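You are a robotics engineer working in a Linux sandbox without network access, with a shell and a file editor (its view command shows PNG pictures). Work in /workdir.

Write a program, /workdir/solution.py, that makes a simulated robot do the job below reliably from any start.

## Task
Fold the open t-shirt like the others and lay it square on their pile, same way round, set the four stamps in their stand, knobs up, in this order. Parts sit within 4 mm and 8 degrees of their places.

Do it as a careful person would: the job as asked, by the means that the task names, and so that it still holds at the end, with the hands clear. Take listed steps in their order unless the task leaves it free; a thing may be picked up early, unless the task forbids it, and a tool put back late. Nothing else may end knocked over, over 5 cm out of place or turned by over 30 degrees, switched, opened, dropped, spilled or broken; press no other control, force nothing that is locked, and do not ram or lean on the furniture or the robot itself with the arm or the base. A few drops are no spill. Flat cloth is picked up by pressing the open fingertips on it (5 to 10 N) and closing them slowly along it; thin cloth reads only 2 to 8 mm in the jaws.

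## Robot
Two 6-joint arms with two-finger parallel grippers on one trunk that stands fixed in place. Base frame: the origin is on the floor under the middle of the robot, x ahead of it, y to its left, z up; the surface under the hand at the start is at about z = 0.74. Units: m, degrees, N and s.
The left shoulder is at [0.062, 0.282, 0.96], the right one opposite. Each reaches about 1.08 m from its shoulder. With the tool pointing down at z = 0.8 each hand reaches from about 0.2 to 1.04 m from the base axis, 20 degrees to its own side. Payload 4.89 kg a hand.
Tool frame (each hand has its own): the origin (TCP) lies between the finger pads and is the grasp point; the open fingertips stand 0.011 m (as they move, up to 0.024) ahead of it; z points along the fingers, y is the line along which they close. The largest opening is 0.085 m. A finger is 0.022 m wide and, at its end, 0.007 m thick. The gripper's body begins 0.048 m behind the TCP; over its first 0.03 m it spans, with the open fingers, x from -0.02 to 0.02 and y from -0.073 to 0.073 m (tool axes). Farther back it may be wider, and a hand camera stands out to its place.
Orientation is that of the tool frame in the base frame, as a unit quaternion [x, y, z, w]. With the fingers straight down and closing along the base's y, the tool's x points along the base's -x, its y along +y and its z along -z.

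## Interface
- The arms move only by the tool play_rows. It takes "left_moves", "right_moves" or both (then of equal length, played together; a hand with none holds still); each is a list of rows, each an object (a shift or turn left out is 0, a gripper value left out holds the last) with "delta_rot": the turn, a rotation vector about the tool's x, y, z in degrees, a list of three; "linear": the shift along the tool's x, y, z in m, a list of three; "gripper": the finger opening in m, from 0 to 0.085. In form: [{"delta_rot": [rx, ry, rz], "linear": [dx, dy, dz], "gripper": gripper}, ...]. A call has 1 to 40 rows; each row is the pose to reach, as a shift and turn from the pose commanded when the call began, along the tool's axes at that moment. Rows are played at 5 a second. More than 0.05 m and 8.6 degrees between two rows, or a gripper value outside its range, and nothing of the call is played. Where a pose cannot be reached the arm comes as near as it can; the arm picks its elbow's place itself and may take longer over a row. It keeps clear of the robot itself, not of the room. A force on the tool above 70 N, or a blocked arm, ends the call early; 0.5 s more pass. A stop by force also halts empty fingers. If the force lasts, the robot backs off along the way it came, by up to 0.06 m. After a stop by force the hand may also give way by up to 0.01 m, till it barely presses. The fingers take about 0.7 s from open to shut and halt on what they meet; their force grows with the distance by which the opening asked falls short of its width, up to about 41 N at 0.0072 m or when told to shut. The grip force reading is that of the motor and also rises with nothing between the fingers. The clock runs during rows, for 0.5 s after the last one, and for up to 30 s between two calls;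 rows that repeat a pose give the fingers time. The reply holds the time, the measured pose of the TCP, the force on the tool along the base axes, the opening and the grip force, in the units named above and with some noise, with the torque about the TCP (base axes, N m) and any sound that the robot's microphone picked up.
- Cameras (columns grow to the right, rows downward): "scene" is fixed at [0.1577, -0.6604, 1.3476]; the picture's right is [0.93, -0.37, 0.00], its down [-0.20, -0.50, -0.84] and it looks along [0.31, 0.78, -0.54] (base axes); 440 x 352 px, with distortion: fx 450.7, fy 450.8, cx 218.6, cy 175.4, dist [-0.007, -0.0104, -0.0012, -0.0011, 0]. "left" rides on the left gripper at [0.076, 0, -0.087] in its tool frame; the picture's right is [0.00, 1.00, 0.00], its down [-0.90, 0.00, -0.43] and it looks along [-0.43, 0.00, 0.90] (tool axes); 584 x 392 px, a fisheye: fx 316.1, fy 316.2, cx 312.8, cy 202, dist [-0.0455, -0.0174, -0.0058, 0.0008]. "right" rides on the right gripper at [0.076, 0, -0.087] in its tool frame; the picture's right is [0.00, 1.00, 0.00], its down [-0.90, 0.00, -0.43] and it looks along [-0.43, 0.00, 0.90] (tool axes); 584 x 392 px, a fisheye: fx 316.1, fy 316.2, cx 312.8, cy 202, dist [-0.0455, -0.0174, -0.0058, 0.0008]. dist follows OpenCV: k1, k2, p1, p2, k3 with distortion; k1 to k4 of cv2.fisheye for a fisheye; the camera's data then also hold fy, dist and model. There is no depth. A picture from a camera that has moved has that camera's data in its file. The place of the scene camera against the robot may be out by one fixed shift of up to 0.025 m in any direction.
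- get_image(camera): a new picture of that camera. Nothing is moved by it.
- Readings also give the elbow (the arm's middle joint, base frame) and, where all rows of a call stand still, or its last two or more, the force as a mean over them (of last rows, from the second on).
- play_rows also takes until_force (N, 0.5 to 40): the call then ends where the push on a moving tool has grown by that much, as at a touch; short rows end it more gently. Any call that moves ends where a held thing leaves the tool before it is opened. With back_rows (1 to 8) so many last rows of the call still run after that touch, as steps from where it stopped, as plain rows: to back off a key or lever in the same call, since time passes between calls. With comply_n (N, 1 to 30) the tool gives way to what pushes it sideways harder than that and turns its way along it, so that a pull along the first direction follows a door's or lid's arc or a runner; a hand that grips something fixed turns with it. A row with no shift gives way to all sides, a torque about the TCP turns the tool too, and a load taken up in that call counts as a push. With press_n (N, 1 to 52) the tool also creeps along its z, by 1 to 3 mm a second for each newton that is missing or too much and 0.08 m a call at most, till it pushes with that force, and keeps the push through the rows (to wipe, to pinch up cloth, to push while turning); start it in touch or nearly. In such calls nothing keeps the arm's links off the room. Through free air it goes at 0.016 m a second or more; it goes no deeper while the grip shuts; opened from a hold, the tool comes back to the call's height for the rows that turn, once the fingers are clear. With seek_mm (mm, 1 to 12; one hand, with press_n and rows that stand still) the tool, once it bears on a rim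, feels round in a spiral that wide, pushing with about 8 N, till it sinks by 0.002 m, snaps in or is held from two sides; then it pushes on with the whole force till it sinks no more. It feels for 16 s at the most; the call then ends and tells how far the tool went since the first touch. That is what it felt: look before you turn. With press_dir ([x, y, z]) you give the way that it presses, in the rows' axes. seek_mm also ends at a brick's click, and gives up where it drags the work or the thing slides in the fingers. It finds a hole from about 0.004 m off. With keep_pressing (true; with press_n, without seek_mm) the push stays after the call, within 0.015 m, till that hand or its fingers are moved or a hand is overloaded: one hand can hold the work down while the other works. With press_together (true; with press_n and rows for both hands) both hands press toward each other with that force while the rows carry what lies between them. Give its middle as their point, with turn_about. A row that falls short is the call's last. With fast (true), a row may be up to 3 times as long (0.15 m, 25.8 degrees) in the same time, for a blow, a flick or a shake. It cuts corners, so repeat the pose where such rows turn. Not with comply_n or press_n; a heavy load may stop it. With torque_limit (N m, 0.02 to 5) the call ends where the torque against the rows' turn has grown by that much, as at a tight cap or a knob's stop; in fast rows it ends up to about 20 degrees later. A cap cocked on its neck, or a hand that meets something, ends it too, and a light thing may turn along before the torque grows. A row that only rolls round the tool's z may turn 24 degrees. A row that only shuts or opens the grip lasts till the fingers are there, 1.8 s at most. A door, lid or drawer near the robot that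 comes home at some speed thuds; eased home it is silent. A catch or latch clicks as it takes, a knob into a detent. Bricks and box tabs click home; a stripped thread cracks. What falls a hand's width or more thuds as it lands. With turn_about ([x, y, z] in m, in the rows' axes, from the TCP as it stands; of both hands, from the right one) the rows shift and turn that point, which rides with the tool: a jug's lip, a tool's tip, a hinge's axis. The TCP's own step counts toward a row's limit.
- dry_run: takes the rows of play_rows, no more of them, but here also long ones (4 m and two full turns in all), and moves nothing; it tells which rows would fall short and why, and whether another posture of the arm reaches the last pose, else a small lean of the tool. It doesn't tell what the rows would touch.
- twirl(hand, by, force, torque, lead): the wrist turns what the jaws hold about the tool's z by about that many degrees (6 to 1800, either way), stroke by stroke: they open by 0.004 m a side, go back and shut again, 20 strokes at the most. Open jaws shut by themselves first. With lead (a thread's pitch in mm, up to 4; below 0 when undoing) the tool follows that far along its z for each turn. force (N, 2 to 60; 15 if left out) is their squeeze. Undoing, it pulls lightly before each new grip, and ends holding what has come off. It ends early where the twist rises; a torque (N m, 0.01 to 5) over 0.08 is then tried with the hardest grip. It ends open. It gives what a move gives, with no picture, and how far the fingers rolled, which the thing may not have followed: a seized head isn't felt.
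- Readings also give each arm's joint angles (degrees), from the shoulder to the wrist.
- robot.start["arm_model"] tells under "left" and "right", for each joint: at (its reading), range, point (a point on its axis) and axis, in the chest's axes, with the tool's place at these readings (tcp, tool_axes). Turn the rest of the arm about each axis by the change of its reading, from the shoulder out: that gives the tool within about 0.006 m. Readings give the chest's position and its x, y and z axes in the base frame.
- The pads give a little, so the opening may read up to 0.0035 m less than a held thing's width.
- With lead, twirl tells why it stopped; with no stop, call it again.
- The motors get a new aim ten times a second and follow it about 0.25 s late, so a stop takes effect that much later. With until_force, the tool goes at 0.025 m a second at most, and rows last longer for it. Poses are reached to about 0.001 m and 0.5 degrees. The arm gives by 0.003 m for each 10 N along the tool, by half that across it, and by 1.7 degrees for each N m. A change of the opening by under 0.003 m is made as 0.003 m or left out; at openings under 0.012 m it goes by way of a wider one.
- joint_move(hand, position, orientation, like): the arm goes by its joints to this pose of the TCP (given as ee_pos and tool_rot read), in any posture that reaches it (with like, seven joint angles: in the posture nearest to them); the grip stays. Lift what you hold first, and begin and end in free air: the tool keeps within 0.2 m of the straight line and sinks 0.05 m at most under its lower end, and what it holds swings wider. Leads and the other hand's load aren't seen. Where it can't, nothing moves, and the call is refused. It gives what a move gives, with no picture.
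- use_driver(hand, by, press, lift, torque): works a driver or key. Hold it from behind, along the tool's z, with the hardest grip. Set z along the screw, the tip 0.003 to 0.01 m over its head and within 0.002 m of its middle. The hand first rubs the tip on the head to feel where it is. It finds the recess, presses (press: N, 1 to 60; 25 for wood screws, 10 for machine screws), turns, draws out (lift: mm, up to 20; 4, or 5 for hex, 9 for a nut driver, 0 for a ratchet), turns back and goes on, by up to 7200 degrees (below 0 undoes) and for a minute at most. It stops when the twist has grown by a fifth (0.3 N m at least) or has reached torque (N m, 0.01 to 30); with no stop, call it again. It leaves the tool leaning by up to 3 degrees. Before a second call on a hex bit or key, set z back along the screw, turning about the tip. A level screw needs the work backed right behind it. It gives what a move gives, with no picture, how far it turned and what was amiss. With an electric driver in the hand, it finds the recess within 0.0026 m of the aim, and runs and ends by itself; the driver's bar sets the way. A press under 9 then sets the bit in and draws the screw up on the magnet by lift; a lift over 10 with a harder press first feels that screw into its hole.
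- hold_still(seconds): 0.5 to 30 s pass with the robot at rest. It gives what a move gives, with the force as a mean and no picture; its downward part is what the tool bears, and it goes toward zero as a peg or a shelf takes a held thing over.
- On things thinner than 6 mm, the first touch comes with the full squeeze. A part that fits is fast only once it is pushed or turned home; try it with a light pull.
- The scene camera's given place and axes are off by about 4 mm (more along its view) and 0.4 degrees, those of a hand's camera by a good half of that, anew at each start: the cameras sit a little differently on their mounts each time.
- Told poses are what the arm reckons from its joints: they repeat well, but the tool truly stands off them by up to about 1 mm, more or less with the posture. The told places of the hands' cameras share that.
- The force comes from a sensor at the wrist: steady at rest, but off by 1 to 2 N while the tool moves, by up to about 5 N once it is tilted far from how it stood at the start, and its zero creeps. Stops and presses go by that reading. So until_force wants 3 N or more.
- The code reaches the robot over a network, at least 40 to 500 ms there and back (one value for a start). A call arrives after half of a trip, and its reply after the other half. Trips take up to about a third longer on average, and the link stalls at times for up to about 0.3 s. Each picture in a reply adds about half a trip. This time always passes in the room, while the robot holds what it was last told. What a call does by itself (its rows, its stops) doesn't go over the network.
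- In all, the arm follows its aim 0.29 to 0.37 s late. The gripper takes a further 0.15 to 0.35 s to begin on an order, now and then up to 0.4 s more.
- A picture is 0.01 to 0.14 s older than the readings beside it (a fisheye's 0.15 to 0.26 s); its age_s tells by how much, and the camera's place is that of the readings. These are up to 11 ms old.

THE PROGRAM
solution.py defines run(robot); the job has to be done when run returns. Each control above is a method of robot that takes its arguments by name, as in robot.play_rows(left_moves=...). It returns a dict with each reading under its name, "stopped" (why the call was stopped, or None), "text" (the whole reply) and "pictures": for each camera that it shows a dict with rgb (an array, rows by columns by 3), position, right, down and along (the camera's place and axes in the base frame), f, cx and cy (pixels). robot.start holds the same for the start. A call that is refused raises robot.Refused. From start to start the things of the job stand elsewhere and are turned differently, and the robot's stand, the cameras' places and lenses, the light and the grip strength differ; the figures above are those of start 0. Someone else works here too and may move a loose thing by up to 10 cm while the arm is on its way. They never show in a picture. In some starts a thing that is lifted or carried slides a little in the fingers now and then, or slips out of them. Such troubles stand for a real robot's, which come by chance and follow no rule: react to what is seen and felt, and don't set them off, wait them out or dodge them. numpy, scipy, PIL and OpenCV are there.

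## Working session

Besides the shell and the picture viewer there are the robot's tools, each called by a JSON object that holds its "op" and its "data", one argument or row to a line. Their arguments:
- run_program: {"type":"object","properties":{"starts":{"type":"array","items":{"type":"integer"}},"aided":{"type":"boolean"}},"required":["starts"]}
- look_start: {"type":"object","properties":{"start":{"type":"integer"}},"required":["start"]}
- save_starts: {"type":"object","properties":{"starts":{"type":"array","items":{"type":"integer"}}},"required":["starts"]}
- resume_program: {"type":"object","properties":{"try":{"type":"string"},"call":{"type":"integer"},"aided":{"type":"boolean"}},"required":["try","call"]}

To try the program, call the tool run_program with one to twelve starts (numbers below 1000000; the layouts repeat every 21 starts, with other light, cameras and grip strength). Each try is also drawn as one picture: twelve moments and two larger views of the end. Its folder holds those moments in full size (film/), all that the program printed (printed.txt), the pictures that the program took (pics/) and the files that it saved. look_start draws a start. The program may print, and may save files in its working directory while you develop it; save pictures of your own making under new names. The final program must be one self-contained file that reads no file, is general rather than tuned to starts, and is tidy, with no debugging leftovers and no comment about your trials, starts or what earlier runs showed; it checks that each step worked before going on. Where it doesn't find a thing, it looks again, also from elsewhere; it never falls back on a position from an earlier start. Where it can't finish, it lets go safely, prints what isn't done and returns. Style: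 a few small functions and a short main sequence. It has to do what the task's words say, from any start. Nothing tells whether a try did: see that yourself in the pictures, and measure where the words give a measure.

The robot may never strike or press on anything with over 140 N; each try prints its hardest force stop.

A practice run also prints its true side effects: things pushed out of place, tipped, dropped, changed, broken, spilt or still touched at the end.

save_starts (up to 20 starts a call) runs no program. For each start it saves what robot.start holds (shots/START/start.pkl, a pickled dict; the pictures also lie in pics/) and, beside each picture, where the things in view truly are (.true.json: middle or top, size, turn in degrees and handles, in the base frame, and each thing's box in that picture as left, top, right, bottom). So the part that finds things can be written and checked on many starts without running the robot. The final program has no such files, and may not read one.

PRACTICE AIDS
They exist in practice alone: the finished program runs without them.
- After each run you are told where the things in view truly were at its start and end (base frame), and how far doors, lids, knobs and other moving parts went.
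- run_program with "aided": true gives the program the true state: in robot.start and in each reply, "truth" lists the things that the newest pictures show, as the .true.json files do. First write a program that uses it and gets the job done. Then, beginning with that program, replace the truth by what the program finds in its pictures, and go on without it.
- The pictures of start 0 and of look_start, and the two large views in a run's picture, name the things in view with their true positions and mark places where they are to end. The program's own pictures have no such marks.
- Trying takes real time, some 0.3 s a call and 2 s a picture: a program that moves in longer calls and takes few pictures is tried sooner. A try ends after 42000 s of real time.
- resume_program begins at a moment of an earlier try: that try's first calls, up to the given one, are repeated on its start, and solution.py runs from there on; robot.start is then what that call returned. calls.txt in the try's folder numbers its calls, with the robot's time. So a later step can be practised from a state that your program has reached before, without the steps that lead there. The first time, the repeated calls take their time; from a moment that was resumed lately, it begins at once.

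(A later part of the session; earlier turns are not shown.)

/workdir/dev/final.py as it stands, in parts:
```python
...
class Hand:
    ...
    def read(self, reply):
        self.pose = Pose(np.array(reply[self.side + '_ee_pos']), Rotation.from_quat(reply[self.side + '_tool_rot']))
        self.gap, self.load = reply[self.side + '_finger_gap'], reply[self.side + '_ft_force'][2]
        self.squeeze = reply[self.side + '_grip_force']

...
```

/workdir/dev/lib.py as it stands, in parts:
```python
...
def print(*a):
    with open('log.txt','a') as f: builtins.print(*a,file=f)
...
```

View /workdir/out/a.png

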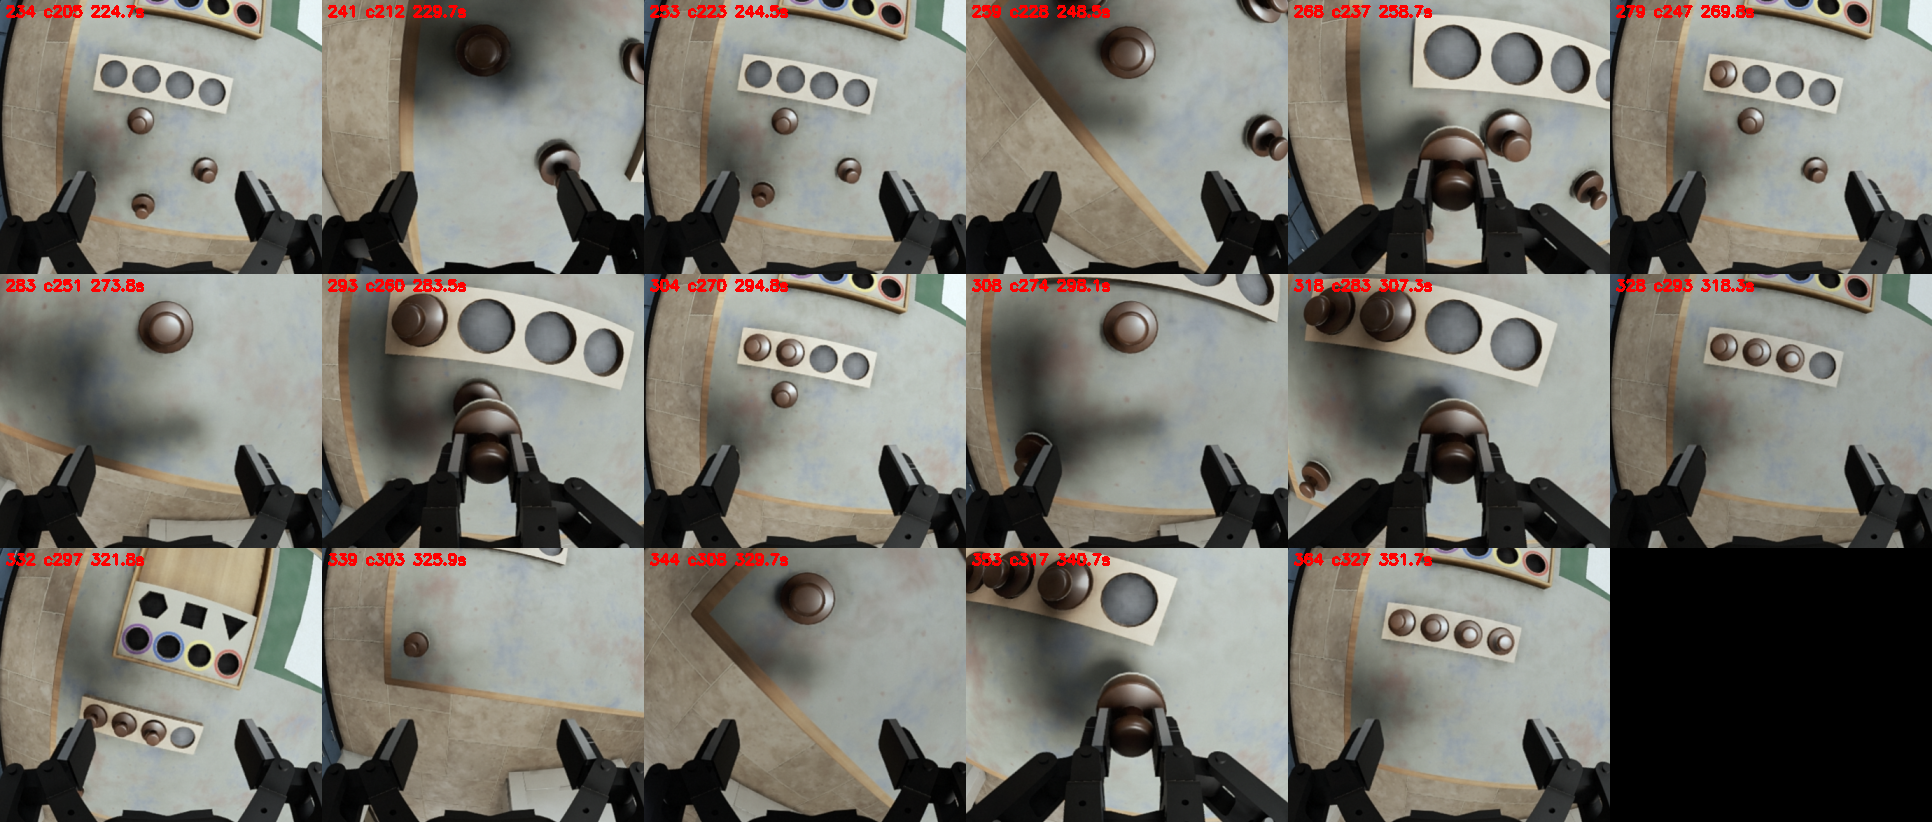

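View /workdir/out/b.png

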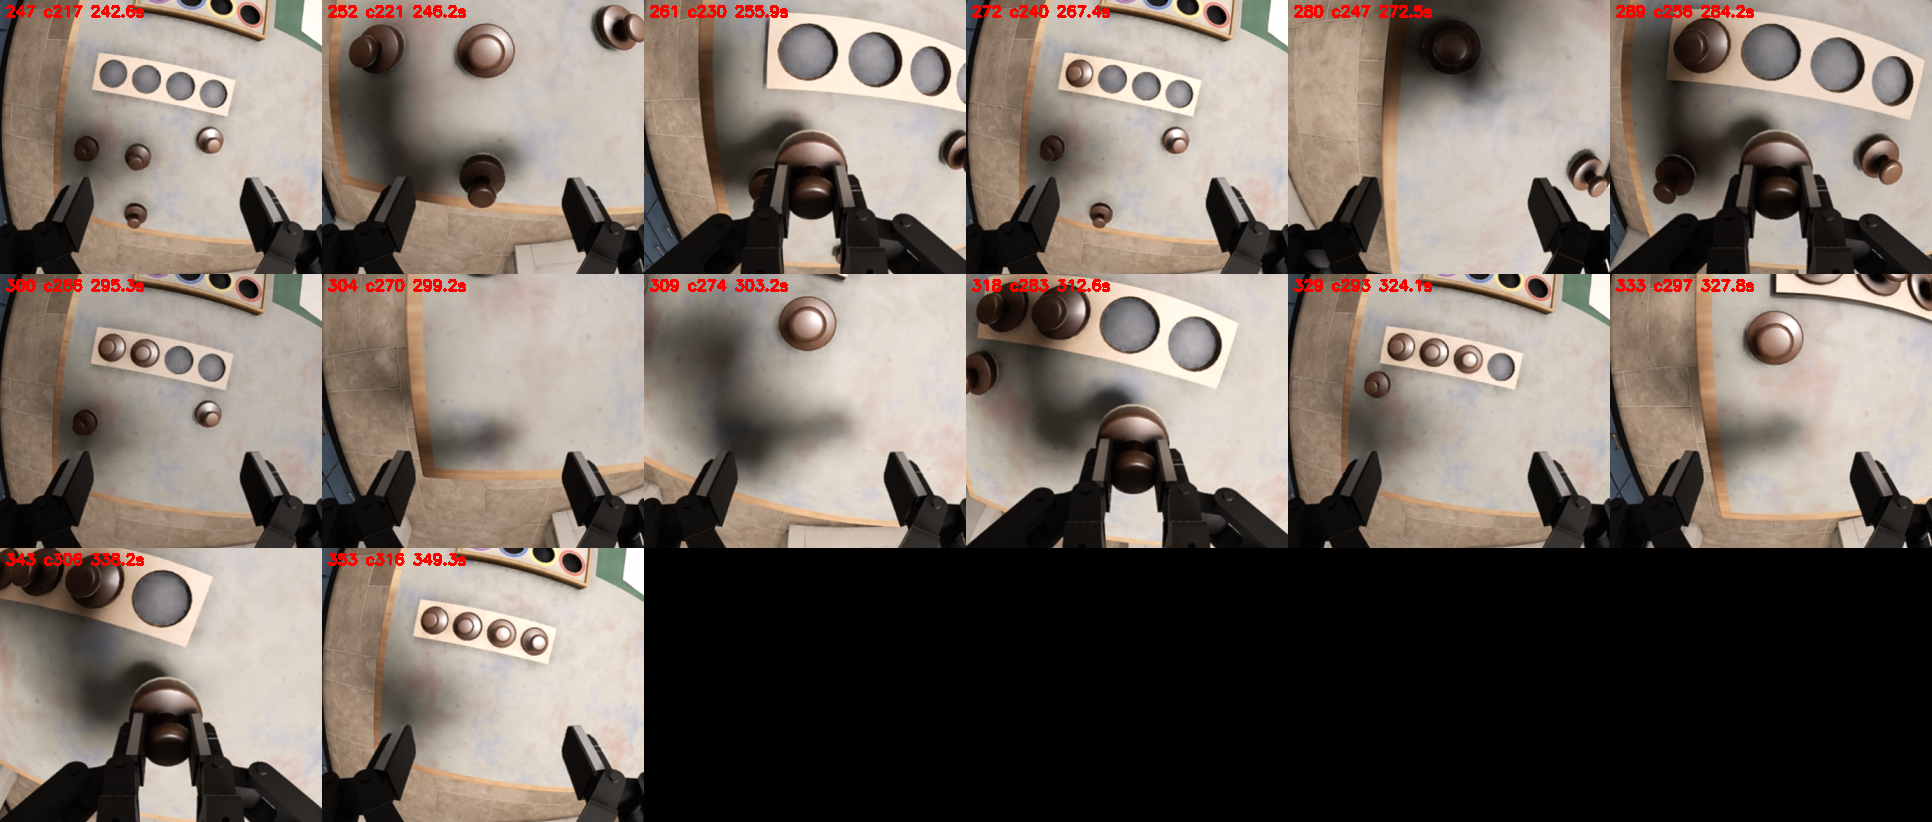

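View /workdir/out/c.png

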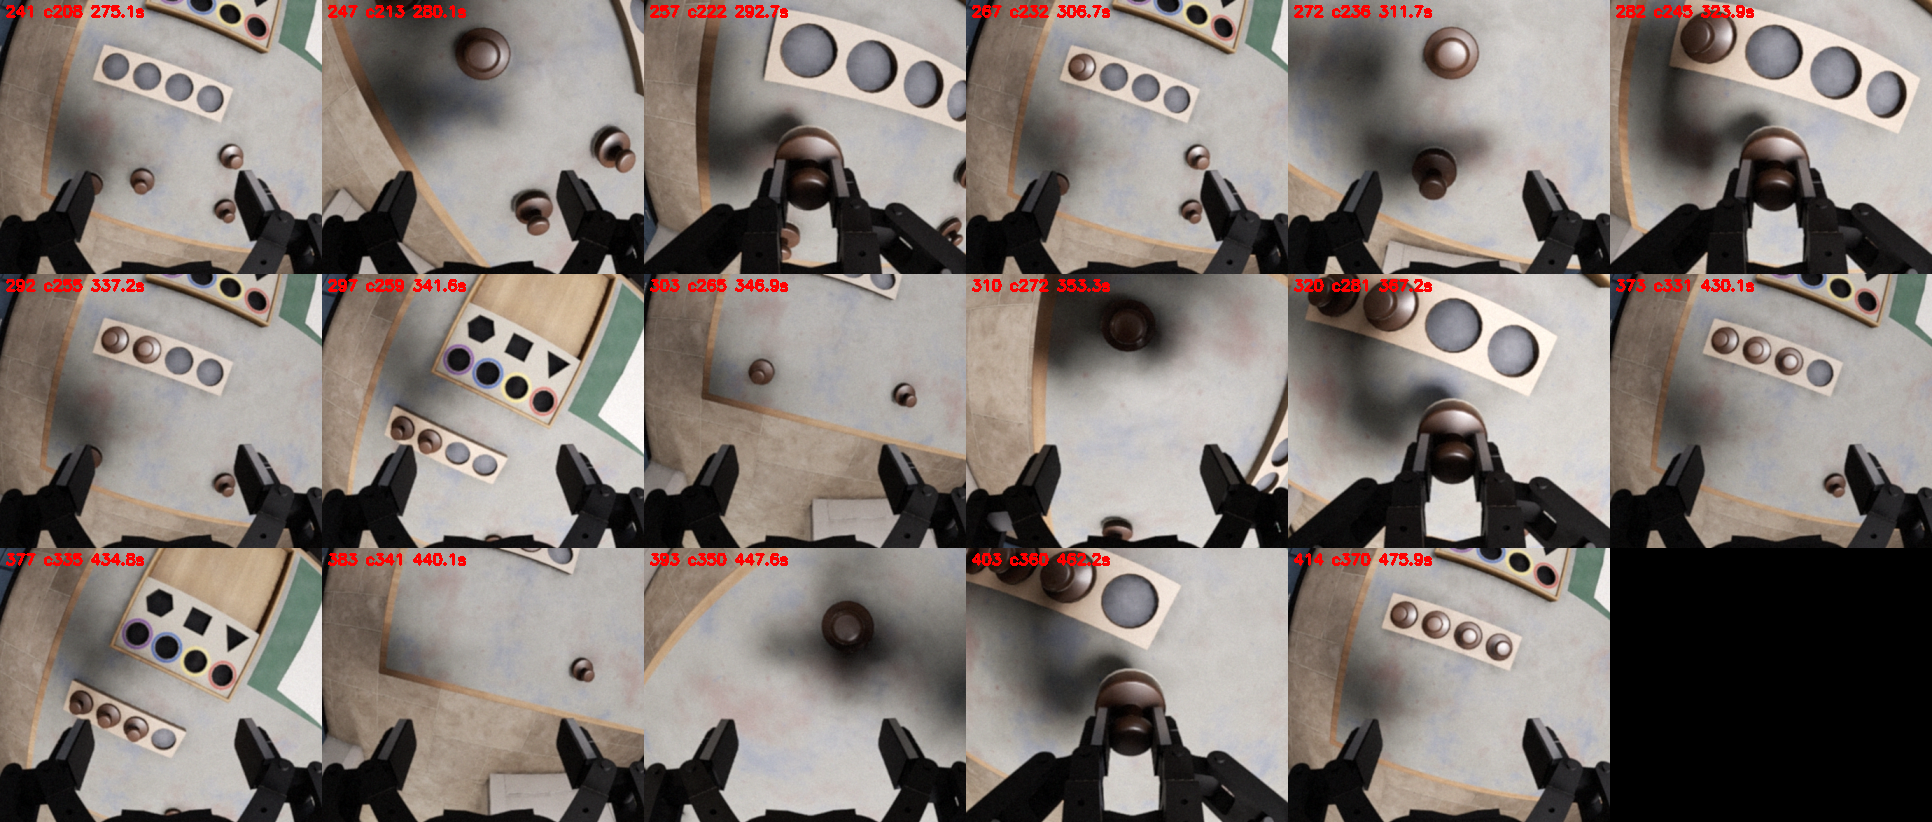

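View /workdir/out/d.png

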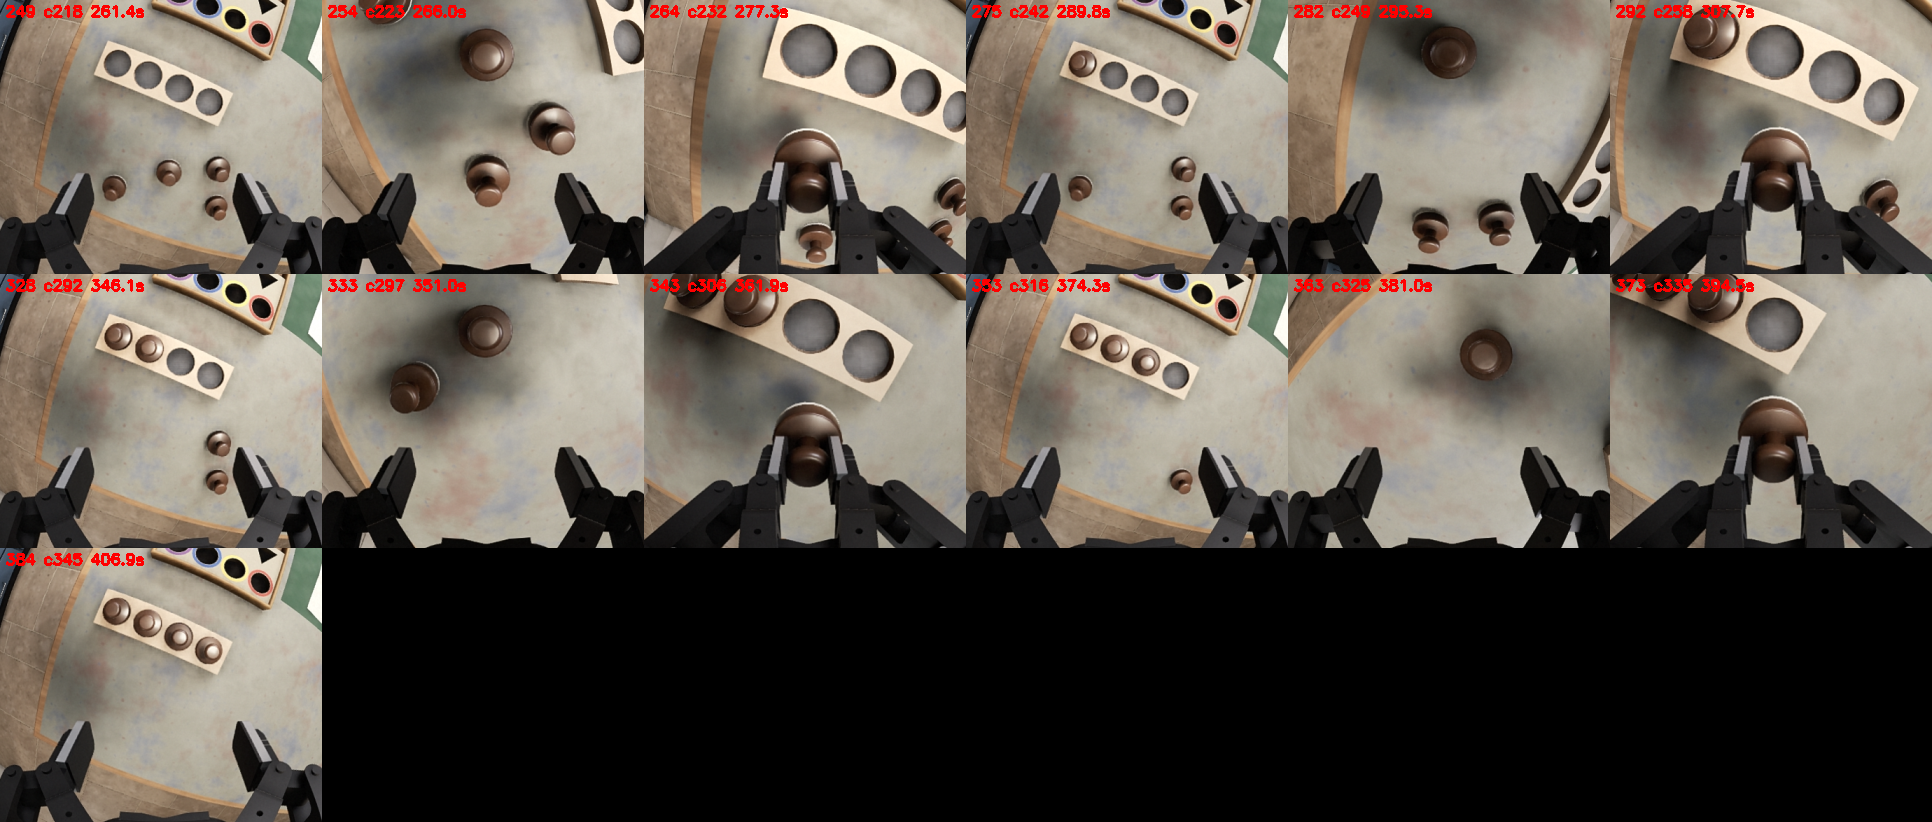

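```bash
cd /workdir && cmp solution.py runs/059_start231/solution.py && python3 -c "import ast;ast.parse(open('solution.py').read());print('clean, tested file')"; wc -l solution.py
```

```text
clean, tested file
899 solution.py
```

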